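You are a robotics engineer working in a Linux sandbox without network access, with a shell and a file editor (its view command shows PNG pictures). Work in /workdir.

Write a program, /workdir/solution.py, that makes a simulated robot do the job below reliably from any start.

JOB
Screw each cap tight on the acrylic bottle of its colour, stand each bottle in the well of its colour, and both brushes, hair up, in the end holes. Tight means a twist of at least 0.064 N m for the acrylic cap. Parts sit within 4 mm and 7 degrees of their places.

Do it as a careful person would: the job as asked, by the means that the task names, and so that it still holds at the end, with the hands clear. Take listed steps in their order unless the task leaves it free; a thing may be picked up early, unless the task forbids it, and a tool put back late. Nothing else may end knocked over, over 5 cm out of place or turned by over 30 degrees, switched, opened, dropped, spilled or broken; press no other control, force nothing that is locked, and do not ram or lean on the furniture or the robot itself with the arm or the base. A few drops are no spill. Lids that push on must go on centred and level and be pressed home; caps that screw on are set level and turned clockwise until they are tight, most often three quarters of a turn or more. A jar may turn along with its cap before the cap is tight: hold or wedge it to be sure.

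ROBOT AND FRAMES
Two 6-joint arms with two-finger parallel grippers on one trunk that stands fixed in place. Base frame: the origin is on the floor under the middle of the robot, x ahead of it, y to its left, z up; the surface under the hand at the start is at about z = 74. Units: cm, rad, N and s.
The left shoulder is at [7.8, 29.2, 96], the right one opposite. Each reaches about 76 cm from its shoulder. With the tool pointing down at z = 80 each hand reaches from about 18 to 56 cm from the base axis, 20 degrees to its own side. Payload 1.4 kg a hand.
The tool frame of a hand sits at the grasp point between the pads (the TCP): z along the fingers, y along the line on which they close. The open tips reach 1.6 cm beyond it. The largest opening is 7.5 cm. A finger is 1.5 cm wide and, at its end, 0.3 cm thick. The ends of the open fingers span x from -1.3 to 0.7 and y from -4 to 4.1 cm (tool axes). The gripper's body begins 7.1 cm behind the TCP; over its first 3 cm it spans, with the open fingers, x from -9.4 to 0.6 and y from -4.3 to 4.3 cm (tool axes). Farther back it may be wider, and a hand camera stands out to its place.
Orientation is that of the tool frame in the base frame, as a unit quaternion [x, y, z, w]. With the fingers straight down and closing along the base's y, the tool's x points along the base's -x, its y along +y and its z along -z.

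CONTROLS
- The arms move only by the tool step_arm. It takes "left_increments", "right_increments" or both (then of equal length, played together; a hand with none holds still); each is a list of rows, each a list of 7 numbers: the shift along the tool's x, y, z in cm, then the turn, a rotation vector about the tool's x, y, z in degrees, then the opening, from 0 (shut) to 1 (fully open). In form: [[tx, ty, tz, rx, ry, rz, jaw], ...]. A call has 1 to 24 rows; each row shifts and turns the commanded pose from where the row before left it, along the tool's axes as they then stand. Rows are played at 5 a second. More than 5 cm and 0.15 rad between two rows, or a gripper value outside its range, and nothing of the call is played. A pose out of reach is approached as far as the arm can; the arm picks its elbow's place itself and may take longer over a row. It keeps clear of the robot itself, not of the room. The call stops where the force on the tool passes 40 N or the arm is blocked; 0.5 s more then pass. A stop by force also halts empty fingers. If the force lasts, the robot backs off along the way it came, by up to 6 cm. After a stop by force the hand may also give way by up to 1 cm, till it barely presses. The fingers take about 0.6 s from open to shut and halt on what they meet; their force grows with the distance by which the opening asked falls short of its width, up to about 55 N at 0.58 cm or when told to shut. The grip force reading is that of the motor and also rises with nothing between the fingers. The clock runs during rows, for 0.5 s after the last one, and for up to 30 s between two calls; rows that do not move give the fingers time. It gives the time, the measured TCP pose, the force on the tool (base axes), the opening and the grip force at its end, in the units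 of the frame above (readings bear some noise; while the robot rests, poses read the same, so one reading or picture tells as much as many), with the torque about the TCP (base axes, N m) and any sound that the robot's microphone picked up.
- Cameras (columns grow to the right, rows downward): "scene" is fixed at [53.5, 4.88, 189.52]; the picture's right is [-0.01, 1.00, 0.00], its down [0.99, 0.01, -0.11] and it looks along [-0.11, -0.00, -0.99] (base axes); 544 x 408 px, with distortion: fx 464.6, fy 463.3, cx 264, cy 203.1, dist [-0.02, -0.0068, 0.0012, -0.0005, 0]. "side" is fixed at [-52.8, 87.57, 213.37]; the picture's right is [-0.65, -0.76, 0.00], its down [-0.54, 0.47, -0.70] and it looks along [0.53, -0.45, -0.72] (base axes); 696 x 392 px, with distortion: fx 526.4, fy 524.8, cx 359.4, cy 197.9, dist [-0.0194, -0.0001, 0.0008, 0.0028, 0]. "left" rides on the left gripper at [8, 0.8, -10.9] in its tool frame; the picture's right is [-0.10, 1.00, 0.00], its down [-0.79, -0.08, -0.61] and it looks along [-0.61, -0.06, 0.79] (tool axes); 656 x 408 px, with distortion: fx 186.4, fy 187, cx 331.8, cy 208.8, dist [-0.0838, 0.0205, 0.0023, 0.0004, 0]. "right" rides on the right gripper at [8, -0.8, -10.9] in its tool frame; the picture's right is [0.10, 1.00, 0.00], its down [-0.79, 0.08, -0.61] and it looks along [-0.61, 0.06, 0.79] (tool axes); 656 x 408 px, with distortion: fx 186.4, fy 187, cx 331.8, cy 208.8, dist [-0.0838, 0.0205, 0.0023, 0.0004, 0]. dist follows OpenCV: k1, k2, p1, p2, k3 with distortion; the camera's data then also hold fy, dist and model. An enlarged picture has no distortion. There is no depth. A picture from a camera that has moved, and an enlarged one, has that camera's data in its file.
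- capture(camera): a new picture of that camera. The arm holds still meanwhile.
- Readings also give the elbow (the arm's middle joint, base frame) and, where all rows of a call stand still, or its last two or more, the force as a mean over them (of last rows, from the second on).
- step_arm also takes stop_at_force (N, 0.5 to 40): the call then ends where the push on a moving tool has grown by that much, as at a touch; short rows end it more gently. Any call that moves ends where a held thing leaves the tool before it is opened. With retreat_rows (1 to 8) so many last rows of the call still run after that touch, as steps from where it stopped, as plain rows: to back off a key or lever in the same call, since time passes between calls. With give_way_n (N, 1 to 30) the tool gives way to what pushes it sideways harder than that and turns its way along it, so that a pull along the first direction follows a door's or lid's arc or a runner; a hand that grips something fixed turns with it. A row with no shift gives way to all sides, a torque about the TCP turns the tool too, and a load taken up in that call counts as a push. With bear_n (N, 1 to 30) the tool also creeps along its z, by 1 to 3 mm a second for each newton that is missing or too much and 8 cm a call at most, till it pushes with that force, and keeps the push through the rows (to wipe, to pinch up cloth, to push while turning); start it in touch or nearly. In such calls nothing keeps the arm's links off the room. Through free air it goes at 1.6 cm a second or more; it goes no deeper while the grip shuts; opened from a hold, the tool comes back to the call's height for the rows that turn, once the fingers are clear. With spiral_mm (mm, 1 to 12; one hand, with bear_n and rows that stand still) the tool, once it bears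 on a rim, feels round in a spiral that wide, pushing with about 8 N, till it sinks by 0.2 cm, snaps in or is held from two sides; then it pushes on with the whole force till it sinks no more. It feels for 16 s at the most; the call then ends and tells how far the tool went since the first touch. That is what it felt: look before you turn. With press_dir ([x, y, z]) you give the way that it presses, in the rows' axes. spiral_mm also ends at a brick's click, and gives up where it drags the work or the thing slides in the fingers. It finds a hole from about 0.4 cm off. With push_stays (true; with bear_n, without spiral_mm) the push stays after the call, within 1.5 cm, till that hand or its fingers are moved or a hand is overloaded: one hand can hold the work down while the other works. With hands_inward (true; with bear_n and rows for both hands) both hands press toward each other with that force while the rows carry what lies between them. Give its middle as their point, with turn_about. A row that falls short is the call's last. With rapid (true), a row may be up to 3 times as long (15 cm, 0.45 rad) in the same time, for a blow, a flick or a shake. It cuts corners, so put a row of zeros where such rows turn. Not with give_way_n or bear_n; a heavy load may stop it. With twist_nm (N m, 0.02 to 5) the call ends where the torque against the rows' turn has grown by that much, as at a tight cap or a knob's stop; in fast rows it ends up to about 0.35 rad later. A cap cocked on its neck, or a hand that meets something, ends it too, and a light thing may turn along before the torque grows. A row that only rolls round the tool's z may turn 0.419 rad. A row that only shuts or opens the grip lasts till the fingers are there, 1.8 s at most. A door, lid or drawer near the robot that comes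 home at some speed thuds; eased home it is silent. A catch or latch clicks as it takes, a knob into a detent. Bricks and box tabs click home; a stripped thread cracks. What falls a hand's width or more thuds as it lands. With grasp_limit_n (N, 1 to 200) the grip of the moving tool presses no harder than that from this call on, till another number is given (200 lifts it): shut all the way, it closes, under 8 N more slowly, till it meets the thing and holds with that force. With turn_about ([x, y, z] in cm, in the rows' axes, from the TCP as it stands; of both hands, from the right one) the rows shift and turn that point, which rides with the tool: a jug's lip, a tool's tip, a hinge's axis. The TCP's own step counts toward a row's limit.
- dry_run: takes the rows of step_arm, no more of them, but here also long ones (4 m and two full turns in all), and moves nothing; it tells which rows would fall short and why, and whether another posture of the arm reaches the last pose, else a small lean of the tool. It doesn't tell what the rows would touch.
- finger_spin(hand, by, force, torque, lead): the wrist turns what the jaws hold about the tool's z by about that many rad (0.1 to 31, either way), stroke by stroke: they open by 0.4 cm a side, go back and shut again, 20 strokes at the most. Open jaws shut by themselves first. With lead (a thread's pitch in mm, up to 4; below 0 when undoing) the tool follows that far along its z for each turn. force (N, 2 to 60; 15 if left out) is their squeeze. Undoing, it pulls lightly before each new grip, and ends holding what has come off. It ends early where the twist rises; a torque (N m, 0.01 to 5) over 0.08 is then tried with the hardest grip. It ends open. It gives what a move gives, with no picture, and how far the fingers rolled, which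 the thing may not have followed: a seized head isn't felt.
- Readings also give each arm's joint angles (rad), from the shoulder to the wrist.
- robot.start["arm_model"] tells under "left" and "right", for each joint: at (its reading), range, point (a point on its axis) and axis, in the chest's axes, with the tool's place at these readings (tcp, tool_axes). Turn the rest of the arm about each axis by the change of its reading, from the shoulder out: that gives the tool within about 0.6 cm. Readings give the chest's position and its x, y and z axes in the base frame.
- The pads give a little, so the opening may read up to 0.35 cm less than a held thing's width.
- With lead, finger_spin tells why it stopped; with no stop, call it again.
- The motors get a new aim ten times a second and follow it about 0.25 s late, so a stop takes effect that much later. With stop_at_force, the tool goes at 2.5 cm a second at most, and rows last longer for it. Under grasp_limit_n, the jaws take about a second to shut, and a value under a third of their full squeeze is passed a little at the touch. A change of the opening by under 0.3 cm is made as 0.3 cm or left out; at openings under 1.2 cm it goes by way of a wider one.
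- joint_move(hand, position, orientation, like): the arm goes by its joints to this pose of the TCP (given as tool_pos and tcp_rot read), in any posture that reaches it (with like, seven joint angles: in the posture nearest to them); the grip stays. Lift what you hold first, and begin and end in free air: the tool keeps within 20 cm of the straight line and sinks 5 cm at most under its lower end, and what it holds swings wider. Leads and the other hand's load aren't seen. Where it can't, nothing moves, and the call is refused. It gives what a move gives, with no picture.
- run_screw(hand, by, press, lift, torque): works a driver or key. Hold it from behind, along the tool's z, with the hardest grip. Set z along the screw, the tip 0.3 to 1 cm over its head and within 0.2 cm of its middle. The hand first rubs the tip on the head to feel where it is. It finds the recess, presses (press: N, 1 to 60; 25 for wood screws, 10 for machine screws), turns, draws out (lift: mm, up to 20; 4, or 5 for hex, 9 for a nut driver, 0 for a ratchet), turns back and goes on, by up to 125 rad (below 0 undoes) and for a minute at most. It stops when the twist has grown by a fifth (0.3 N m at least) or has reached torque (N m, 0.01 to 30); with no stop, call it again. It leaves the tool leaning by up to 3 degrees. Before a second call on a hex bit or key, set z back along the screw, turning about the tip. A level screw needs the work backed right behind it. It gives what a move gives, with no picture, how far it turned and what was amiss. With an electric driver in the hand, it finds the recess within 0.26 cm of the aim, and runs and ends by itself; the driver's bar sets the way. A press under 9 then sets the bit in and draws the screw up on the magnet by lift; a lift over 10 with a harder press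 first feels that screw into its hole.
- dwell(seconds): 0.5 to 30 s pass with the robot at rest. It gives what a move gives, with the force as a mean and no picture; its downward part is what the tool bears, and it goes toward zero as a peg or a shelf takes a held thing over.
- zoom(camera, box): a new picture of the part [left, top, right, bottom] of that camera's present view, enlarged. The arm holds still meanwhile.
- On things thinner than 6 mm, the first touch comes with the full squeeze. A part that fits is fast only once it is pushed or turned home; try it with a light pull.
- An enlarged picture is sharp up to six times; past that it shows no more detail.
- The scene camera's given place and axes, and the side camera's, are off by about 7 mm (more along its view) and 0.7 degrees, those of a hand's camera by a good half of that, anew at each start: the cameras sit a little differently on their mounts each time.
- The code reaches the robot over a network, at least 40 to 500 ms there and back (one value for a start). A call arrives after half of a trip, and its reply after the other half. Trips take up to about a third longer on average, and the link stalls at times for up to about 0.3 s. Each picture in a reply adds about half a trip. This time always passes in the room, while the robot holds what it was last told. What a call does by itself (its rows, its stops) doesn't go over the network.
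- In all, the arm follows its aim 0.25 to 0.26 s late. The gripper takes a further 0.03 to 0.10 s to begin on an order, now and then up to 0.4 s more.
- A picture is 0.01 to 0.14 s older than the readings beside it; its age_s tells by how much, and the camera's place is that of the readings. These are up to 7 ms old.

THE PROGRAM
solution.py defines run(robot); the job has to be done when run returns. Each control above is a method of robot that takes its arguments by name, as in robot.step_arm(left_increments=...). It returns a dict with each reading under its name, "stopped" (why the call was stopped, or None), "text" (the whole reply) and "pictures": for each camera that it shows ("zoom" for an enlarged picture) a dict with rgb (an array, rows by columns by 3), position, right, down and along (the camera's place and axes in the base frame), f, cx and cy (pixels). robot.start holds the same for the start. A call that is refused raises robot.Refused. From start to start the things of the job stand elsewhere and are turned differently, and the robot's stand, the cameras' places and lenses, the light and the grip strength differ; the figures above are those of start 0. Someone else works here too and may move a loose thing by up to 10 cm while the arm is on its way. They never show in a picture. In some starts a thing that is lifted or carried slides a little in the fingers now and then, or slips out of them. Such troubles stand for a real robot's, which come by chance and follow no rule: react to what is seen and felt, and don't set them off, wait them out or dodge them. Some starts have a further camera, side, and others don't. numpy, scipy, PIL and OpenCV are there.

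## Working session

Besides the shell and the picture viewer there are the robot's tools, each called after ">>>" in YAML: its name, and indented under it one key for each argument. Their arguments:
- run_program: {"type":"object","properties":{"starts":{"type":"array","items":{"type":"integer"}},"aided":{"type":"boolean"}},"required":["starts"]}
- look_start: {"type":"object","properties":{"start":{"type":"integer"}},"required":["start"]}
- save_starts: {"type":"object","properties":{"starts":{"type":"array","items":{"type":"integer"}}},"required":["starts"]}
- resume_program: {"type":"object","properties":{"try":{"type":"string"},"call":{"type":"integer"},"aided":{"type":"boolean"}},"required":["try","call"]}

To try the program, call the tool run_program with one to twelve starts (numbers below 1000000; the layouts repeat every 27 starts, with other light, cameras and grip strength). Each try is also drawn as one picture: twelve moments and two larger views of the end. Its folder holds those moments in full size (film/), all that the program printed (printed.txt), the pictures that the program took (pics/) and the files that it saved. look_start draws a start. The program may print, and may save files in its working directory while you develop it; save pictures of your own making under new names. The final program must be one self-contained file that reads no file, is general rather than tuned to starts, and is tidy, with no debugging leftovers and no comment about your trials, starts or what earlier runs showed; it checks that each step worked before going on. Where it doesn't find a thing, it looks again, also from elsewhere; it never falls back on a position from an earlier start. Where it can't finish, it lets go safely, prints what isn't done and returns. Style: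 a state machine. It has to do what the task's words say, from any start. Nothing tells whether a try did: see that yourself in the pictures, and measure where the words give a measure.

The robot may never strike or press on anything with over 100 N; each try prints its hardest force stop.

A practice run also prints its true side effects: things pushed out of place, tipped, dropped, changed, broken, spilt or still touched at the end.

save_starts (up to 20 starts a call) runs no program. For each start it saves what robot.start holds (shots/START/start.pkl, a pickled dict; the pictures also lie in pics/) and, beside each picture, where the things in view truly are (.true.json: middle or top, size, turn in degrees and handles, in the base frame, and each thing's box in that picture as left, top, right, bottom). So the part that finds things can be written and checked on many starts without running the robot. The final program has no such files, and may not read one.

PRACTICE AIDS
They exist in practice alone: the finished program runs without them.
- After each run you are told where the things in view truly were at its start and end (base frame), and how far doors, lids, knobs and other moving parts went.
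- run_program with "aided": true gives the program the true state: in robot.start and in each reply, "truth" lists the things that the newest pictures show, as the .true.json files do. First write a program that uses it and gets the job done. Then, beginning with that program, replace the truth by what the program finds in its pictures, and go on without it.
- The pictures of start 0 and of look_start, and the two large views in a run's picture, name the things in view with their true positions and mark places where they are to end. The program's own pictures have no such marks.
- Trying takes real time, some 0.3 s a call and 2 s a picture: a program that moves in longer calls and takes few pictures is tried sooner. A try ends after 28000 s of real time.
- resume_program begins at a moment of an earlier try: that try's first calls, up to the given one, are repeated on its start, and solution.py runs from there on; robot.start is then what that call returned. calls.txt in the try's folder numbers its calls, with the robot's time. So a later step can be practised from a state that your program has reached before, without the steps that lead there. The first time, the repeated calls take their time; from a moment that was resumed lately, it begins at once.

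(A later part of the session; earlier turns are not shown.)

```bash
cd /workdir; grep -v "fit #\|settle\|stand #\|   cal" runs/042_start493/log.txt | head -150
```

```text
   [call 2 {'taken': ''}]
   [call 3 {'taken': ''}]
   [call 4 {'taken': ''}]
START call 4 t 1936 cpu 1 
SURVEY call 62 t 2060 cpu 11 
      the bottle of well 1 9.850000000000001 (array([ 49.13, -17.74,  80.09]), 'err [ 0.09  0.08 -0.04] tilt 0.3/0')
      the bottle of well 2 9.850000000000001 (array([ 48.81, -12.3 ,  80.13]), 'err [0.11 0.03 0.01] tilt 0.3/0')
      the bottle of well 3 9.850000000000001 (array([48.55, -6.98, 80.13]), 'err [0.06 0.05 0.01] tilt 0.0/0')
      the bottle of well 4 9.850000000000001 (array([48.33, -1.6 , 80.11]), 'err [ 0.08  0.04 -0.02] tilt 0.2/0')
      the bottle of well 5 9.850000000000001 (array([42.69,  3.27, 76.21]), 'err [ 0.02  0.06 -0.09] tilt 90.2/90')
      a brush 19.5 (array([31.53, -7.37, 76.13]), 'err [ 0.05 -0.01 -0.17] tilt 91.3/90')
      a brush 19.5 (array([39.16, -6.58, 75.78]), 'err [ 0.1   0.05 -0.02] tilt 96.9/97')
CHOOSE call 103 t 2116 cpu 48 
PICK call 103 t 2116 cpu 51 a brush left cost 6.68 lean 22 held -75 from [31.53 -7.37 76.13] -> [47.92  8.36 75.2 ] 
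      closed gap 0.97 off [ 0.07  0.02 -0.01]
PLACE call 110 t 2158 cpu 52 
    load [0.29 0.18 0.55] [-0.96  0.   -0.29] slid 0.64
    load [0.28 0.22 0.51] [-0.96  0.01 -0.28] slid 0.07
    load [0.22 0.21 0.51] [-0.96  0.01 -0.28] slid 0.06
      down push 0: off [-0.11  0.09 -0.14] F [-0.1  0.7  3.9]
      down push 0: off [-0.16 -0.04 -0.14] F [0.1 0.4 3.5]
      down push 0: off [-0.12  0.08 -0.11] F [-0.2  0.1  4.5]
      down push 0: off [-0.14 -0.05 -0.14] F [0.4 0.1 4.2]
      down push 0: off [-0.07  0.04 -0.18] F [ 0.1 -1.7  4. ]
      down push 0: off [-0.08  0.05 -0.13] F [-2.1  0.   3.7]
      down push 0: off [-0.1  -0.12 -0.1 ] F [-3.8  1.6  3.7]
      down push 0: off [ 0.02 -0.03  0.23] F [-1.7  1.2  6.4]
    placed a brush [47.8   8.29 75.27] home ([47.9, 13.3, 84.9], -18.0, 0) None
CHOOSE call 134 t 2192 cpu 54 
PICK call 134 t 2192 cpu 68 a brush right cost 18.55 lean 19 held -85 from [39.16 -6.58 75.78] -> [ 49.23 -22.21  75.2 ] 
      closed gap 0.97 off [ 0.05 -0.    0.03]
PLACE call 149 t 2237 cpu 68 
    load [0.21 0.02 1.17] [-0.99  0.   -0.13] slid 0.46
    load [0.22 0.03 1.12] [-0.99  0.   -0.13] slid 0.11
      down push 0: off [-0.05  0.01 -0.06] F [-1.4  0.2  2.7]
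      down push 0: off [ 0.03 -0.03 -0.09] F [-0.3 -0.6  3.3]
      down push 0: off [-0.   -0.08 -0.06] F [ 0.1 -0.4  3.5]
      down push 0: off [-0.11  0.09  0.04] F [ 0.6 -0.6  4. ]
      down push 0: off [ 0.03 -0.08 -0.  ] F [-3.5  0.4  2.4]
      down push 0: off [-0.05  0.09 -0.06] F [-2.5  0.4  3.7]
      down push 0: off [ 0.05 -0.07 -0.03] F [-4.5 -0.6  4.2]
      down push 0: off [-0.06  0.14  0.17] F [ 0.1 -0.9  5.4]
    placed a brush [ 49.17 -22.23  75.2 ] home ([47.9, -17.3, 84.9], 43.0, 0) None
CHOOSE call 170 t 2268 cpu 69 
VERIFY call 170 t 2268 cpu 71 
SURVEY call 181 t 2301 cpu 74 
  leaflet [67.51  4.83 74.  ]
      the bottle of well 1 9.850000000000001 (array([ 49.14, -17.77,  80.06]), 'err [ 0.1   0.06 -0.06] tilt 0.7/0')
      the bottle of well 2 9.850000000000001 (array([ 48.71, -12.32,  80.21]), 'err [0.   0.01 0.08] tilt 0.3/0')
      the bottle of well 3 9.850000000000001 (array([47.25, -6.85, 80.18]), 'err [-1.23  0.18  0.05] tilt 0.2/0')
      the bottle of well 4 9.850000000000001 (array([48.25, -1.6 , 80.2 ]), 'err [0.01 0.04 0.07] tilt 0.9/0')
      the bottle of well 5 9.850000000000001 (array([42.71,  3.21, 76.33]), 'err [0.04 0.   0.03] tilt 89.9/90')
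      a brush 19.5 (array([47.85,  8.3 , 85.03]), 'err [0.02 0.05 0.13] tilt 0.5/0')
      a brush 19.5 (array([ 67.79, -62.43,  75.61]), 'err [ 18.65 -40.22  -9.29] tilt 90.9/0')
CHOOSE call 233 t 2395 cpu 92 
PICK call 233 t 2395 cpu 96 the bottle of well 3 right cost 4.66 lean 20 held -20 from [47.25 -6.85 80.18] -> [48.58 -6.93 75.2 ] 
      closed gap 3.38 off [0.   0.23 0.07]
PLACE call 243 t 2416 cpu 97 
    load [ 0.31 -0.06  1.35] [-0.35 -0.   -0.94] slid 0.2
    load [ 0.28 -0.06  1.37] [-0.35 -0.   -0.94] slid 0.06
      down push 0: off [-0.03 -0.03 -0.23] F [4.3 2.4 0.5]
      down push 0: off [-0.1 -0.  -0. ] F [0.9 0.1 1.7]
      down push 0: off [-0.01 -0.15 -0.02] F [ 0.6 -0.7  2.6]
      down push 0: off [-0.07  0.    0.06] F [-2.4 -2.8  4.5]
    placed the bottle of well 3 [48.66 -7.03 75.35] home ([47.9, -2.1, 79.6], 61.0, 0) None
CHOOSE call 262 t 2442 cpu 99 
PICK call 262 t 2442 cpu 109 a brush right cost 29.30 lean 46 held -100 from [ 67.79 -62.43  75.61] -> [ 37.53 -39.17  75.13] LYING
  !!! Trouble('a brush is not to be seen where it should be') 
RECOVER call 269 t 2465 cpu 110 
SURVEY call 270 t 2466 cpu 110 
      the bottle of well 1 9.850000000000001 (array([ 43.19, -17.54,  79.52]), 'err [-5.78  0.22 -0.6 ] tilt 0.0/0')
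      the bottle of well 2 9.850000000000001 (array([ 48.71, -12.32,  80.21]), 'err [-0.06  0.    0.08] tilt 0.3/0')
      the bottle of well 3 9.850000000000001 (array([48.64, -7.04, 80.27]), 'err [ 0.05 -0.06  0.15] tilt 0.2/0')
      the bottle of well 4 9.850000000000001 MISSING
      the bottle of well 5 9.850000000000001 (array([42.13,  3.34, 76.27]), 'err [ 0.28 -4.56 -0.02] tilt 90.4/90')
      a brush 19.5 (array([47.85,  8.3 , 85.03]), 'err [-0.43  0.02  0.13] tilt 0.5/3')
      a brush 19.5 (array([ 43.17, -20.42,  75.13]), 'err [-6.24  1.83 -9.77] tilt 90.0/3')
SURVEY call 344 t 2691 cpu 294 
      the bottle of well 1 9.850000000000001 (array([ 43.48, -17.43,  79.49]), 'err [-5.59  0.19 -0.64] tilt 3.1/0')
      the bottle of well 2 9.850000000000001 (array([ 44.19, -11.91,  79.52]), 'err [-4.6   0.27 -0.6 ] tilt 0.0/0')
      the bottle of well 3 9.850000000000001 (array([45.09, -6.57, 79.52]), 'err [-3.47  0.25 -0.6 ] tilt 0.0/0')
      the bottle of well 4 9.850000000000001 MISSING
      the bottle of well 5 9.850000000000001 (array([42.13,  3.34, 76.27]), 'err [-6.09  5.37 -3.32] tilt 90.4/0')
      a brush 19.5 (array([47.85,  8.3 , 85.03]), 'err [-0.19 -0.04  0.13] tilt 0.5/3')
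      a brush 19.5 MISSING
SURVEY call 422 t 2918 cpu 390 
      the bottle of well 1 9.850000000000001 (array([ 43.48, -17.43,  79.49]), 'err [-5.57  0.18 -0.64] tilt 3.1/0')
      the bottle of well 2 9.850000000000001 (array([ 43.13, -11.54,  79.51]), 'err [-5.72  0.65 -0.62] tilt 2.0/0')
      the bottle of well 3 9.850000000000001 (array([ 44.48, -22.61,  79.52]), 'err [-4.54 -4.98 -0.6 ] tilt 0.0/0')
      the bottle of well 4 9.850000000000001 MISSING
      the bottle of well 5 9.850000000000001 (array([41.72,  3.29, 76.36]), 'err [-6.41  5.32 -3.24] tilt 90.4/0')
      a brush 19.5 MISSING
      a brush 19.5 MISSING
CHOOSE call 500 t 3166 cpu 625 
PULL call 500 t 3166 cpu 626 the bottle of well 5 left cost 1.05 pull 4.2 h 1.6 tipz 3.03 toolz [ 0.28 -0.31 -0.91] at [-6.02 10.5   1.76] axis [-0.21 -0.98 -0.01]
      down push 0: off [-0.03 -0.04 -0.05] F [-4.3  2.1  2.2]
      down push 0: off [ 0.48 -0.27  0.26] F [ 4.7 -2.2 -1.8]
      down push 0: off [-0.18  0.11 -0.05] F [ 1.  -1.5 -3.7]
SURVEY call 512 t 3222 cpu 626 
      the bottle of well 1 9.850000000000001 (array([ 42.52, -18.33,  79.56]), 'err [-6.53 -0.71 -0.57] tilt 2.7/0')
      the bottle of well 2 9.850000000000001 (array([ 40.73, -23.3 ,  79.52]), 'err [-8.29 -5.67 -0.6 ] tilt 0.0/0')
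      the bottle of well 3 9.850000000000001 (array([ 44.48, -22.61,  79.52]), 'err [-4.54 -4.98 -0.6 ] tilt 0.0/0')
      the bottle of well 4 9.850000000000001 (array([ 46.99, -18.85,  79.52]), 'err [-2.03 -1.22 -0.6 ] tilt 0.0/0')
      the bottle of well 5 9.850000000000001 (array([40.05,  9.3 , 77.45]), 'err [ 5.57 -7.99  1.03] tilt 77.7/90')
      a brush 19.5 (array([ 41.5 , -26.19,  77.65]), 'err [-8.11 -4.26 -7.25] tilt 91.7/4')
      a brush 19.5 MISSING
SURVEY call 596 t 3467 cpu 814 
      the bottle of well 1 9.850000000000001 (array([ 42.49, -18.32,  79.48]), 'err [-6.56 -0.69 -0.64] tilt 2.6/0')
      the bottle of well 2 9.850000000000001 (array([ 40.75, -23.37,  79.54]), 'err [-8.29 -5.74 -0.59] tilt 1.3/0')
      the bottle of well 3 9.850000000000001 MISSING
      the bottle of well 4 9.850000000000001 (array([ 44.47, -13.29,  79.52]), 'err [-4.27 -1.06 -0.6 ] tilt 0.0/0')
      the bottle of well 5 9.850000000000001 (array([40.09,  9.14, 77.8 ]), 'err [ 5.63 -8.15  1.45] tilt 84.4/90')
      a brush 19.5 (array([ 41.5 , -26.19,  77.65]), 'err [-7.5  -3.9  -7.25] tilt 91.7/3')
      a brush 19.5 MISSING
SURVEY call 674 t 3770 cpu 1055 
      the bottle of well 1 9.850000000000001 (array([ 42.51, -18.3 ,  79.51]), 'err [-6.41 -0.66 -0.61] tilt 2.4/0')
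      the bottle of well 2 9.850000000000001 (array([ 40.72, -23.31,  79.51]), 'err [-8.19 -5.66 -0.61] tilt 1.5/0')
      the bottle of well 3 9.850000000000001 MISSING
      the bottle of well 4 9.850000000000001 (array([ 44.49, -13.26,  79.46]), 'err [-4.25 -1.   -0.66] tilt 0.8/0')
      the bottle of well 5 9.850000000000001 (array([40.11,  9.12, 77.91]), 'err [ 6.58 -7.81  1.55] tilt 84.0/90')
      a brush 19.5 (array([ 41.5 , -26.19,  77.65]), 'err [-7.76 -3.69 -7.25] tilt 91.7/3')
      a brush 19.5 MISSING
CHOOSE call 753 t 4049 cpu 1224 
PICK call 753 t 4049 cpu 1227 the bottle of well 5 left cost 4.92 lean 14 held -70 from [40.11  9.12 77.91] -> [47.38 21.05 74.6 ] 
      ABSENT #758 the bottle of well 5 share 0.30 n 21 paint 0.28
  !!! Trouble('the bottle of well 5 is no longer where it was') 
RECOVER call 758 t 4092 cpu 1228 
SURVEY call 759 t 4093 cpu 1228 
      the bottle of well 1 9.850000000000001 (array([ 43.01, -18.47,  79.5 ]), 'err [-6.04 -0.79 -0.63] tilt 2.5/0')
      the bottle of well 2 9.850000000000001 (array([ 41.11, -23.53,  79.47]), 'err [-7.92 -5.84 -0.65] tilt 1.1/0')
      the bottle of well 3 9.850000000000001 MISSING
      the bottle of well 4 9.850000000000001 (array([ 44.49, -13.26,  79.46]), 'err [-4.25 -1.   -0.66] tilt 0.8/0')
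      the bottle of well 5 9.850000000000001 (array([40.5 ,  3.42, 76.24]), 'err [-7.73  5.52 -3.36] tilt 90.0/0')
      a brush 19.5 (array([ 41.5 , -26.19,  77.65]), 'err [-8.06 -4.26 -7.25] tilt 91.7/4')
      a brush 19.5 MISSING
SURVEY call 843 t 4335 cpu 1411 
      the bottle of well 1 9.850000000000001 (array([ 39.95, -27.16,  79.52]), 'err [-9.07 -9.46 -0.6 ] tilt 0.0/0')
      the bottle of well 2 9.850000000000001 (array([ 41.11, -23.53,  79.47]), 'err [-7.92 -5.84 -0.65] tilt 1.1/0')
      the bottle of well 3 9.850000000000001 (array([ 43.85, -17.13,  79.52]), 'err [-5.18  0.56 -0.6 ] tilt 0.0/0')
      the bottle of well 4 9.850000000000001 (array([ 45.82, -12.14,  79.52]), 'err [-2.92  0.12 -0.6 ] tilt 0.0/0')
      the bottle of well 5 9.850000000000001 (array([40.47,  3.38, 76.3 ]), 'err [-7.76  5.47 -3.3 ] tilt 90.1/0')
      a brush 19.5 (array([ 41.5 , -26.19,  77.65]), 'err [-8.06 -4.26 -7.25] tilt 91.7/4')
      a brush 19.5 MISSING
SURVEY call 923 t 4548 cpu 1494 
      the bottle of well 1 9.850000000000001 (array([ 39.99, -27.14,  79.5 ]), 'err [-9.04 -9.45 -0.63] tilt 0.5/0')
      the bottle of well 2 9.850000000000001 (array([ 41.11, -23.53,  79.47]), 'err [-7.92 -5.84 -0.65] tilt 1.1/0')
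      the bottle of well 3 9.850000000000001 (array([ 44.06, -17.1 ,  79.55]), 'err [-4.97  0.58 -0.57] tilt 1.3/0')
      the bottle of well 4 9.850000000000001 (array([ 46.04, -12.05,  79.53]), 'err [-2.71  0.2  -0.6 ] tilt 1.7/0')
      the bottle of well 5 9.850000000000001 (array([40.46,  3.41, 76.31]), 'err [-7.78  5.5  -3.29] tilt 90.1/0')
      a brush 19.5 (array([ 41.5 , -26.19,  77.65]), 'err [-8.06 -4.26 -7.25] tilt 91.7/4')
```

View /workdir/runs/042_start493/film.png

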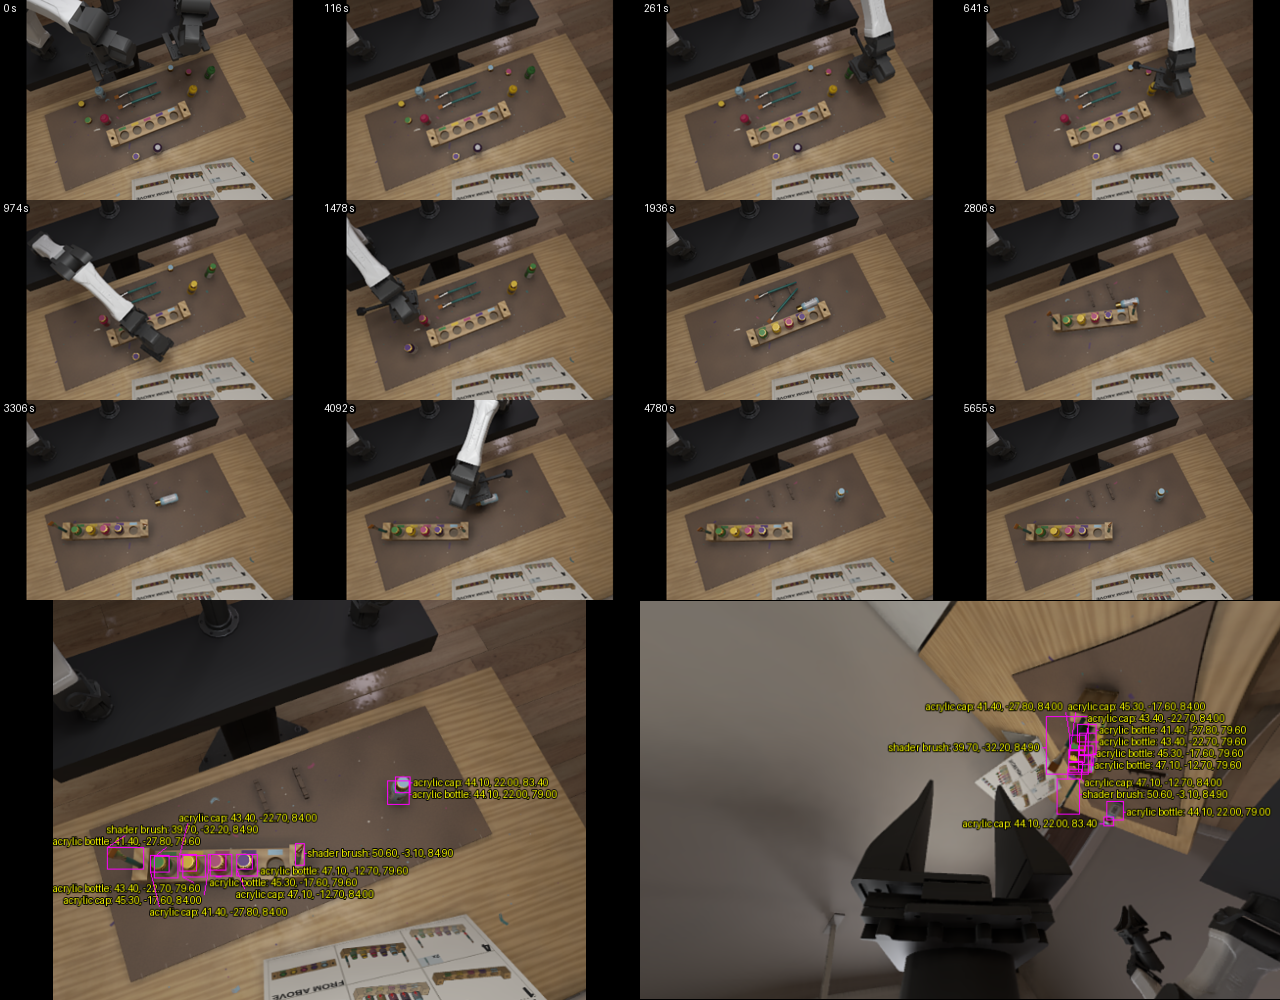

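```bash
cd /workdir; cp runs/039_start493/solution.py solution.py; md5sum solution.py; sed -n 1,75p runs/042_start493/log.txt | grep -v settle | cut -c1-220 | head -70; grep -n "^VERIFY call 170" -A25 runs/042_start493/log.txt | cut -c1-200
```

```text
39ebbe8868dbb2aa201905a5ef0538a7  solution.py
   [call 2 {'taken': ''}]
   [call 3 {'taken': ''}]
   [call 4 {'taken': ''}]
START call 4 t 1936 cpu 1 
      stand #10 None
      stand #11 None
      stand #12 None
      stand #13 None
      stand #17 (array([-0.22, -0.34,  0.  ]), np.float64(-7.54))
   cal right 8 0.82 [ 1.59  0.03  0.45 -2.99 -3.08 -1.89] [ 0.69 -6.86  0.12] [-0.82 -0.58 -0.41 -0.    0.  ] [-0.14 -0.21  0.23]
   cal left 8 0.82 [-2.43 -0.08  0.61 -1.48 -0.67 -1.85] [-1.06 -6.8   0.25] [ 0.52 -0.46  0.1   0.23  0.02] [0.32 0.02 0.18]
SURVEY call 62 t 2060 cpu 11 
      stand #65 None
      stand #67 None
      stand #68 None
      stand #69 None
      stand #70 None
   cal left 13 0.95 [-2.67  0.48  0.46 -1.51 -0.71 -2.06] [-1.18 -6.96  0.14] [ 0.25 -0.8   0.15  0.22  0.02] [0.28 0.02 0.06]
   cal right 14 1.06 [ 1.51  0.57  0.28 -2.94 -3.05 -1.98] [ 0.67 -6.83 -0.01] [-0.47 -0.86 -0.38 -0.04  0.  ] [-0.17 -0.2   0.09]
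      the bottle of well 1 9.850000000000001 (array([ 49.13, -17.74,  80.09]), 'err [ 0.09  0.08 -0.04] tilt 0.3/0')
      the bottle of well 2 9.850000000000001 (array([ 48.81, -12.3 ,  80.13]), 'err [0.11 0.03 0.01] tilt 0.3/0')
      the bottle of well 3 9.850000000000001 (array([48.55, -6.98, 80.13]), 'err [0.06 0.05 0.01] tilt 0.0/0')
      the bottle of well 4 9.850000000000001 (array([48.33, -1.6 , 80.11]), 'err [ 0.08  0.04 -0.02] tilt 0.2/0')
      the bottle of well 5 9.850000000000001 (array([42.69,  3.27, 76.21]), 'err [ 0.02  0.06 -0.09] tilt 90.2/90')
      a brush 19.5 (array([31.53, -7.37, 76.13]), 'err [ 0.05 -0.01 -0.17] tilt 91.3/90')
      a brush 19.5 (array([39.16, -6.58, 75.78]), 'err [ 0.1   0.05 -0.02] tilt 96.9/97')
CHOOSE call 103 t 2116 cpu 48 
PICK call 103 t 2116 cpu 51 a brush left cost 6.68 lean 22 held -75 from [31.53 -7.37 76.13] -> [47.92  8.36 75.2 ] 
      fit #108 brush L19.50 sp 0.15 share 0.92 n 48/52 paint 0.96 d [ 0.08 -0.04  0.07] err [ 0.13 -0.05 -0.1 ] tilt 91.5/90
      closed gap 0.97 off [ 0.07  0.02 -0.01]
PLACE call 110 t 2158 cpu 52 
      fit #113 brush L19.50 sp 0.10 share 0.73 n 33/36+24/42 paint 0.65 d [0.05 0.1  0.03] err [ 0.15 -0.06  0.06] tilt 0.8/1
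      fit #113 brush L19.50 sp 0.40 share 0.97 n 34/35+41/42 paint 0.83 d [-0.23  0.24  0.02] err [-0.12  0.08  0.05] tilt 1.3/1
      fit #113 brush L19.50 sp 0.50 share 0.99 n 33/34+42/42 paint 0.92 d [-0.36  0.28  0.07] err [-0.26  0.11  0.1 ] tilt 1.4/1
    load [0.29 0.18 0.55] [-0.96  0.   -0.29] slid 0.64
      fit #116 brush L19.50 sp 0.10 share 0.97 n 33/35+41/41 paint 0.86 d [-0.02  0.05  0.02] err [-0.16  0.07  0.04] tilt 0.1/0
      fit #116 brush L19.50 sp 0.40 share 0.97 n 33/35+41/41 paint 0.87 d [-0.02  0.06  0.02] err [-0.16  0.08  0.04] tilt 0.1/0
      fit #116 brush L19.50 sp 0.50 share 0.96 n 32/35+42/42 paint 0.93 d [-0.12  0.09  0.06] err [-0.25  0.11  0.08] tilt 0.1/0
    load [0.28 0.22 0.51] [-0.96  0.01 -0.28] slid 0.07
      fit #119 brush L19.50 sp 0.10 share 0.94 n 31/36+42/42 paint 0.89 d [ 0.01 -0.02  0.05] err [-0.17  0.09  0.11] tilt 0.7/1
      fit #119 brush L19.50 sp 0.40 share 0.94 n 30/35+42/42 paint 0.94 d [-0.09  0.    0.09] err [-0.27  0.11  0.16] tilt 0.7/1
      fit #119 brush L19.50 sp 0.50 share 0.96 n 32/35+42/42 paint 0.90 d [ 0.   -0.03  0.06] err [-0.18  0.08  0.12] tilt 0.7/1
    load [0.22 0.21 0.51] [-0.96  0.01 -0.28] slid 0.06
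      stand #119 (array([-0.04, -0.  ,  0.  ]), np.float64(0.08))
      down push 0: off [-0.11  0.09 -0.14] F [-0.1  0.7  3.9]
      down push 0: off [-0.16 -0.04 -0.14] F [0.1 0.4 3.5]
      down push 0: off [-0.12  0.08 -0.11] F [-0.2  0.1  4.5]
      down push 0: off [-0.14 -0.05 -0.14] F [0.4 0.1 4.2]
      down push 0: off [-0.07  0.04 -0.18] F [ 0.1 -1.7  4. ]
      down push 0: off [-0.08  0.05 -0.13] F [-2.1  0.   3.7]
      down push 0: off [-0.1  -0.12 -0.1 ] F [-3.8  1.6  3.7]
      down push 0: off [ 0.02 -0.03  0.23] F [-1.7  1.2  6.4]
      fit #134 brush L19.50 sp 0.25 share 1.00 n 30/30 paint 0.92 d [-0.12 -0.05  0.07] err [-0.02 -0.05  0.12] tilt 0.1/0
    placed a brush [47.8   8.29 75.27] home ([47.9, 13.3, 84.9], -18.0, 0) None
CHOOSE call 134 t 2192 cpu 54 
PICK call 134 t 2192 cpu 68 a brush right cost 18.55 lean 19 held -85 from [39.16 -6.58 75.78] -> [ 49.23 -22.21  75.2 ] 
      fit #144 brush L19.50 sp 0.25 share 0.97 n 39/40 paint 0.95 d [-0.15 -0.01 -0.13] err [-0.05  0.05 -0.15] tilt 98.8/97
      closed gap 0.97 off [ 0.05 -0.    0.03]
PLACE call 149 t 2237 cpu 68 
      fit #152 brush L19.50 sp 0.10 share 0.95 n 29/31+42/44 paint 0.97 d [-0.05 -0.05  0.07] err [ 0.04  0.   -0.12] tilt 2.1/2
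      fit #152 brush L19.50 sp 0.40 share 0.97 n 31/31+42/44 paint 0.97 d [-0.09 -0.15  0.1 ] err [-0.01 -0.1  -0.09] tilt 2.1/2
      fit #152 brush L19.50 sp 0.50 share 0.97 n 32/32+42/44 paint 0.98 d [-0.08 -0.16  0.08] err [ 0.01 -0.12 -0.11] tilt 2.5/2
    load [0.21 0.02 1.17] [-0.99  0.   -0.13] slid 0.46
      fit #155 brush L19.50 sp 0.10 share 0.92 n 32/32+37/43 paint 0.81 d [-0.04 -0.04 -0.01] err [ 0.03  0.11 -0.15] tilt 2.3/2
      fit #155 brush L19.50 sp 0.40 share 0.91 n 31/31+36/43 paint 0.81 d [-0.07 -0.1   0.  ] err [ 0.    0.05 -0.13] tilt 2.4/2
      fit #155 brush L19.50 sp 0.50 share 0.77 n 27/28+20/33 paint 0.68 d [ 0.08  0.25 -1.61] err [ 0.15  0.4  -1.75] tilt 2.9/2
    load [0.22 0.03 1.12] [-0.99  0.   -0.13] slid 0.11
      stand #155 (array([-0.11,  0.18, -0.25]), np.float64(-0.06))
      down push 0: off [-0.05  0.01 -0.06] F [-1.4  0.2  2.7]
      down push 0: off [ 0.03 -0.03 -0.09] F [-0.3 -0.6  3.3]
84:VERIFY call 170 t 2268 cpu 71 
85-SURVEY call 181 t 2301 cpu 74 
86-      stand #183 None
87-      stand #185 None
88-      stand #186 None
89-      stand #187 None
90-      stand #188 None
91-   cal left 19 0.99 [-2.73  0.58  0.47 -1.61 -0.72 -2.11] [-1.2  -7.    0.16] [ 0.22 -0.8   0.15  0.2   0.02] [0.28 0.02 0.  ]
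92-   cal right 23 1.05 [ 1.49  0.6   0.24 -2.91 -3.08 -1.97] [ 0.66 -6.82 -0.03] [-0.48 -0.89 -0.37 -0.03  0.  ] [-0.16 -0.21  0.06]
93-  leaflet [67.51  4.83 74.  ]
94-      the bottle of well 1 9.850000000000001 (array([ 49.14, -17.77,  80.06]), 'err [ 0.1   0.06 -0.06] tilt 0.7/0')
95-      the bottle of well 2 9.850000000000001 (array([ 48.71, -12.32,  80.21]), 'err [0.   0.01 0.08] tilt 0.3/0')
96-      the bottle of well 3 9.850000000000001 (array([47.25, -6.85, 80.18]), 'err [-1.23  0.18  0.05] tilt 0.2/0')
97-      the bottle of well 4 9.850000000000001 (array([48.25, -1.6 , 80.2 ]), 'err [0.01 0.04 0.07] tilt 0.9/0')
98-      the bottle of well 5 9.850000000000001 (array([42.71,  3.21, 76.33]), 'err [0.04 0.   0.03] tilt 89.9/90')
99-      a brush 19.5 (array([47.85,  8.3 , 85.03]), 'err [0.02 0.05 0.13] tilt 0.5/0')
100-      a brush 19.5 (array([ 67.79, -62.43,  75.61]), 'err [ 18.65 -40.22  -9.29] tilt 90.9/0')
101-CHOOSE call 233 t 2395 cpu 92 
102-PICK call 233 t 2395 cpu 96 the bottle of well 3 right cost 4.66 lean 20 held -20 from [47.25 -6.85 80.18] -> [48.58 -6.93 75.2 ] 
103-      fit #239 bottle L9.85 sp 0.25 share 0.85 n 56/66 paint 0.88 d [ 1.19 -0.07  0.01] err [-0.04  0.11  0.07] tilt 0.1/0
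104-      fit #241 bottle L9.85 sp 0.25 share 0.93 n 70/75 paint 0.86 d [ 0.18 -0.17 -0.03] err [ 0.14 -0.05  0.04] tilt 0.1/0
105-      settle 0.05/0.09 n242
106-      closed gap 3.38 off [0.   0.23 0.07]
107-PLACE call 243 t 2416 cpu 97 
108-      fit #245 bottle L9.85 sp 0.10 share 0.93 n 65/71+32/33 paint 0.73 d [0.1  0.15 0.03] err [0.06 0.04 0.23] tilt 0.4/1
109-      fit #245 bottle L9.85 sp 0.40 share 0.94 n 66/71+32/33 paint 0.73 d [ 0.12  0.24 -0.02] err [0.08 0.12 0.18] tilt 0.6/1
```

```bash
cd /workdir; cat dev/t_pull2.py; grep -n "def review" -A42 parts/80_finding.py; grep -n "def find_stand" -A32 parts/85_eyes.py; grep -n "def obstacles" -B22 -A14 parts/60_scene.py; sed -n 185,228p parts/70_planning.py
```

```text
import sys,time; sys.path.insert(0,'/workdir/dev')
from t_pull import *
for s in map(int,sys.argv[1:]):
    sc,b=case(s); t0=time.time(); w=where(sc,b); n=0
    while n<5:
        p=next_pull(sc,b)
        if p is None: break
        tcp,ax=p.arm.pose(p.hook); L=b.shape.length; h=L-.8 if (tcp-b.middle)@b.axis>0 else 1.0
        ends=b.at([0,L])+0.7*np.outer([L-h,h],p.shift)/L; b.middle,b.axis=ends.mean(0),unit(ends[1]-ends[0]); n+=1; b.failures+=1
    t=plan(sc,b); print(s,w,'pulls',n,'NONE' if t is None else 'ok %.1f'%t.cost,'%.0fs'%(time.time()-t0),flush=True)
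292:def review(scene, views, rng):
293-    """Check the known things against the views; those that are gone become missing."""
294-    for thing in scene.things():
295-        sighting = thing.middle is not None and refit(scene, thing, views, rng)
296-        if sighting and sighting.is_sure():
297-            thing.update(sighting.thing)
298-        elif sighting and sighting.is_absent():
299-            thing.middle = None
300-
301-
302-def search(scene, views, rng, dropped):
303-    """Look for the missing things, maybe also as a fall leaves them; gives the vivid spots that stay unexplained."""
304-    for thing in scene.missing():
305-        for foot in scene.homes(thing):
306-            if scene.room_at(foot + 7.5 * UP) > 0:
307-                sighting = refit(scene, thing.put(foot), views, rng)
308-                if thing.middle is None and sighting and sighting.is_proof() and identify(scene, sighting) is thing:
309-                    thing.update(sighting.thing)
310-    spots = []
311-    for height, kinds in ((7.2, BOTTLES), (1.8, BOTTLES + [CAP, BRUSH])):
312-        for point in vivid_spots(scene, views, height):
313-            shapes = [shape for shape in kinds if any(shape in thing.looks() for thing in scene.missing())]
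314-            if scene.room_at(point) > 0.5:
315-                sighting = best_sighting(scene, shapes, point, views, rng, dropped)
316-                thing = sighting and scene.room_at(sighting.thing.middle) > 0.3 and identify(scene, sighting)
317-                if thing:
318-                    thing.update(scene.settled(sighting.thing))
319-                spots.append(point)
320-    return [point for point in spots if scene.room_at(point) > 1.5]
84:    def find_stand(self):
85-        """Look for the stand on its board from above and, failing that, with each hand."""
86-        scene = self.scene
87-        for arm in [None] + self.arms:
88-            if arm:
89-                self.move(arm, backward(arm.side, np.array([30, 12 * arm.side, 112]), tool_axes(-0.3 * arm.side, 0.8)))
90-            for scene.stand, view in self.stands_in_view(arm.camera.look if arm else self.look_down):
91-                scene.lay_board()
92-                if locate_camera(scene, view, (0.012, 0.7), self.rng) > STAND_COUNT:
93-                    if not arm:
94-                        self.overhead.adopt(view)
95-                    return
96-            scene.stand = scene.board = None
97-        raise Trouble("the stand is not to be found")
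98-
99-    def follow_stand(self):
100-        """Find the stand anew if it has been moved on its board."""
101-        view = self.look_down(self.scene.stand.corners(3))
102-        if not fit_stand(self.scene.stand, view, self.scene.clutter(), 0.3, self.rng):
103-            self.scene.stand = next(self.stands_in_view(self.look_down), [self.scene.stand])[0]
104-
105-    def find_leaflet(self):
106-        """Measure where the leaflet stands, which opens the rest of the space behind the board to the hands."""
107-        scene = self.scene
108-        self.park_both()
109-        view = self.look_down(scene.on_board([-5, BOARD_HALF[0] + 18], [-42, 42], TABLE_Z))
110-        locate_camera(scene, view, (0.002, 0.15), self.rng)
111-        scene.leaflet = fit_leaflet(scene, view)
112-
113-    def calibrate(self, arm):
114-        """Learn an arm's errors from pictures of the stand in many postures; gives the pictures."""
115-        stand, postures, views = self.scene.stand, [], []
116-        arm.errors, arm.stations = arm.USUAL_ERRORS, []
119-        return next(rise for rise in np.arange(0, 20, 0.05) if self.room_at(goal.at(0) + (rise + 0.02) * UP) > 0)
120-
121-    def landmarks(self, eye):
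122-        """Points on the edges of the stand and the board that an eye can see, and their tangents."""
123-        corners = self.on_board(*np.outer(BOARD_HALF[:2], [-1, 1]), BOARD_Z)[[0, 1, 3, 2, 0]]
124-        edges = [self.stand.edges(eye)]
125-        for start, end in zip(corners, corners[1:]):
126-            drop = (BOARD_Z - TABLE_Z) * UP * (np.cross(end - start, eye - start)[2] > 0)
127-            edges.append(straight_edge(start - drop, end - drop, int(norm(end - start))))
128-        points, tangents = (np.vstack(part) for part in zip(*edges))
129-        seen = in_sight(points, eye, self.solids()) & (self.bar().distance(points) > BAR_SHADOW)
130-        return points[seen], tangents[seen]
131-
132-    def backdrop(self):
133-        """The space behind the board where the leaflet stands or, for all that is known, may stand."""
134-        if self.board is None:
135-            return Solid(np.array([100.0, 0, 75]), np.eye(3), np.array([50.0, 150, 30]))
136-        return self.leaflet or leaning_wall(self.on_board(BOARD_HALF[0] + 1.8, 0, TABLE_Z)[0], self.stand.yaw, 150)
137-
138-    def is_behind_board(self, thing):
139-        return thing.middle is not None and self.backdrop().distance(thing.at([0, thing.shape.length])).min() < 1.0
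140-
141:    def obstacles(self, arm, without=()):
142-        """All that an arm has to keep clear of while the other one is parked."""
143-        feet = [Solid(arm_root(side) + arm.shift - 12 * UP, np.eye(3), np.array([5.5, 5.5, height]), True)
144-                for side, height in ((arm.side, 17), (-arm.side, 28))]
145-        lost = [solid for thing in self.lost for solid in thing.solids()]
146-        return self.solids(without) + lost + feet + barred(arm) + [self.backdrop()]
147-
148-    def other_arms(self, arm):
149-        return [Solid(centre, np.eye(3), np.full(3, radius), True)
150-                for other in self.arms if other is not arm and not other.parked
151-                for centre, radius in zip(*other.balls(other.q, other.gap)) if radius > 0.4]
152-
153-
154-def ceiling(height):
155-    return Solid(np.array([0, 0, height - EVERYWHERE[2]]), np.eye(3), EVERYWHERE)
    transfer = next_transfer(scene, cap, bottle.middle, goal)
    return transfer and replace(transfer, onto=bottle if transfer.goal is goal else None)


def toward_home(scene, thing):
    """The next transfer on the way to a bottle's well, or to the handier of the free holes."""
    free = [foot for foot in scene.homes(thing)
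            if all(solid.distance(foot + 7.5 * UP) > 0 for solid in scene.clutter([thing]))]
    transfers = [next_transfer(scene, thing, foot, thing.put(foot)) for foot in free]
    return min(filter(None, transfers), key=lambda transfer: transfer.cost, default=None)


def handiest(scene, arm, goals):
    """Of some goals with their costs, the best for what a hand holds, and the joint angles there."""
    solids, hold = scene.obstacles(arm), [(arm.load, arm.gap, 0.0)]
    goals = goals + [(replace(goal, middle=goal.middle + 0.3 * UP, axis=unit(UP + 0.45 * way)), fee + 0.9)
                     for goal, fee in goals if goal.shape is CAP and goal.tilt() < 0.01 and goal.at(0)[2] < BOARD_Z + 1
                     for way in about(2, AZIMUTHS[::3])[..., 0]]          # a cap set down askew drops onto its rim
    options = [(*best_poses(arm, goal, hold, RELEASE_ROOM, solids, 0.3), goal, fee) for goal, fee in goals]
    cost, q, goal, _ = min(options, key=lambda option: option[0][0] + option[3])
    if np.isinf(cost[0]):
        raise Trouble(f"the {arm.name} hand can't set down the {goal.shape.name} as it holds it")
    return goal, q[0]


def make_room(scene, plan, things):
    """A transfer that takes away a neighbour which keeps a plan for some things from working."""
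    def distance(other):
        return min(norm(other.middle - thing.middle) for thing in things if thing.middle is not None)

    def works_without(others):
        with scene.hiding(others):
            return plan(scene, *things) is not None

    near = sorted([other for other in scene.usable() if other not in things and not scene.is_home(other)
                   and distance(other) < 22], key=distance)
    if not near or not works_without(near):
        return None
    near = [other for other in near if works_without([other])] or near
    transfers = (next_transfer(scene, other, other.middle, suits=lambda pose: distance(pose) > 22) for other in near)
    return next(filter(None, transfers), None)


def grasp_cost(scene, thing, pose):
```

```bash
cd /workdir; md5sum solution.py runs/038_start417/solution.py runs/039_start483/solution.py runs/039_start494/solution.py; python3 -m py_compile solution.py && echo compiles; wc -l solution.py; awk 'length>120' solution.py | wc -l; echo "--- leftovers:"; grep -nE "open\(|pickle|import os|truth|imwrite|imread|\.save|start ?[0-9]|trial run|debug|TODO|State\.PULL" solution.py; echo "--- imports/prints:"; grep -nE "^(import|from) |print\(" solution.py; echo "--- last lines of the unaided tries:"; for d in runs/038_* runs/039_*; do echo "$(basename $d): slips $(grep -c 'held thing left' $d/printed.txt) | $(tail -1 $d/printed.txt | cut -c1-80)"; done; echo "--- 042:"; grep -n "stopped" runs/042_start493/log.txt | cut -c1-160
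```

```text
39ebbe8868dbb2aa201905a5ef0538a7  solution.py
39ebbe8868dbb2aa201905a5ef0538a7  runs/038_start417/solution.py
39ebbe8868dbb2aa201905a5ef0538a7  runs/039_start483/solution.py
39ebbe8868dbb2aa201905a5ef0538a7  runs/039_start494/solution.py
compiles
2301 solution.py
0
--- leftovers:
--- imports/prints:
9:from contextlib import contextmanager, suppress
10:from dataclasses import dataclass, replace
11:from enum import Enum
12:from functools import cached_property
13:from itertools import chain
15:import cv2
16:import numpy as np
17:from scipy.optimize import least_squares
18:from scipy.spatial.transform import Rotation
2193:                print(f"{self.state.name}: {trouble}")
2199:            print(line)
--- last lines of the unaided tries:
038_start417: slips 0 | All caps are tight, and all bottles and brushes stand in their places.
038_start418: slips 0 | All caps are tight, and all bottles and brushes stand in their places.
038_start419: slips 0 | All caps are tight, and all bottles and brushes stand in their places.
038_start420: slips 2 | All caps are tight, and all bottles and brushes stand in their places.
038_start421: slips 0 | All caps are tight, and all bottles and brushes stand in their places.
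038_start422: slips 1 | All caps are tight, and all bottles and brushes stand in their places.
038_start423: slips 0 | All caps are tight, and all bottles and brushes stand in their places.
038_start424: slips 2 | All caps are tight, and all bottles and brushes stand in their places.
038_start425: slips 0 | All caps are tight, and all bottles and brushes stand in their places.
038_start426: slips 0 | All caps are tight, and all bottles and brushes stand in their places.
038_start427: slips 0 | All caps are tight, and all bottles and brushes stand in their places.
038_start428: slips 0 | All caps are tight, and all bottles and brushes stand in their places.
039_start483: slips 1 | All caps are tight, and all bottles and brushes stand in their places.
039_start484: slips 0 | All caps are tight, and all bottles and brushes stand in their places.
039_start485: slips 0 | All caps are tight, and all bottles and brushes stand in their places.
039_start486: slips 2 | All caps are tight, and all bottles and brushes stand in their places.
039_start487: slips 2 | All caps are tight, and all bottles and brushes stand in their places.
039_start488: slips 0 | All caps are tight, and all bottles and brushes stand in their places.
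039_start489: slips 0 | All caps are tight, and all bottles and brushes stand in their places.
039_start490: slips 1 | All caps are tight, and all bottles and brushes stand in their places.
039_start491: slips 0 | All caps are tight, and all bottles and brushes stand in their places.
039_start492: slips 0 | All caps are tight, and all bottles and brushes stand in their places.
039_start493: slips 1 | Not done: the bottle of well 5 is not in its place.
039_start494: slips 0 | All caps are tight, and all bottles and brushes stand in their places.
--- 042:
347:   [call 1078 step_arm stopped: stopped in row 9 (right hand): the force on the tool passed its limit at 50 N (the readings are from after the stop); the co
348:   [call 1078 {'stops so far': '1, the hardest at 50 N', 'stopped in row 9 (right hand)': 'the force on the tool passed its limit at 50 N (the readings are 
349:  !!! Trouble('the right arm was stopped: stopped in row 9 (right hand): the force on the tool passed its limit at 50 N (the readings are from after the sto
```

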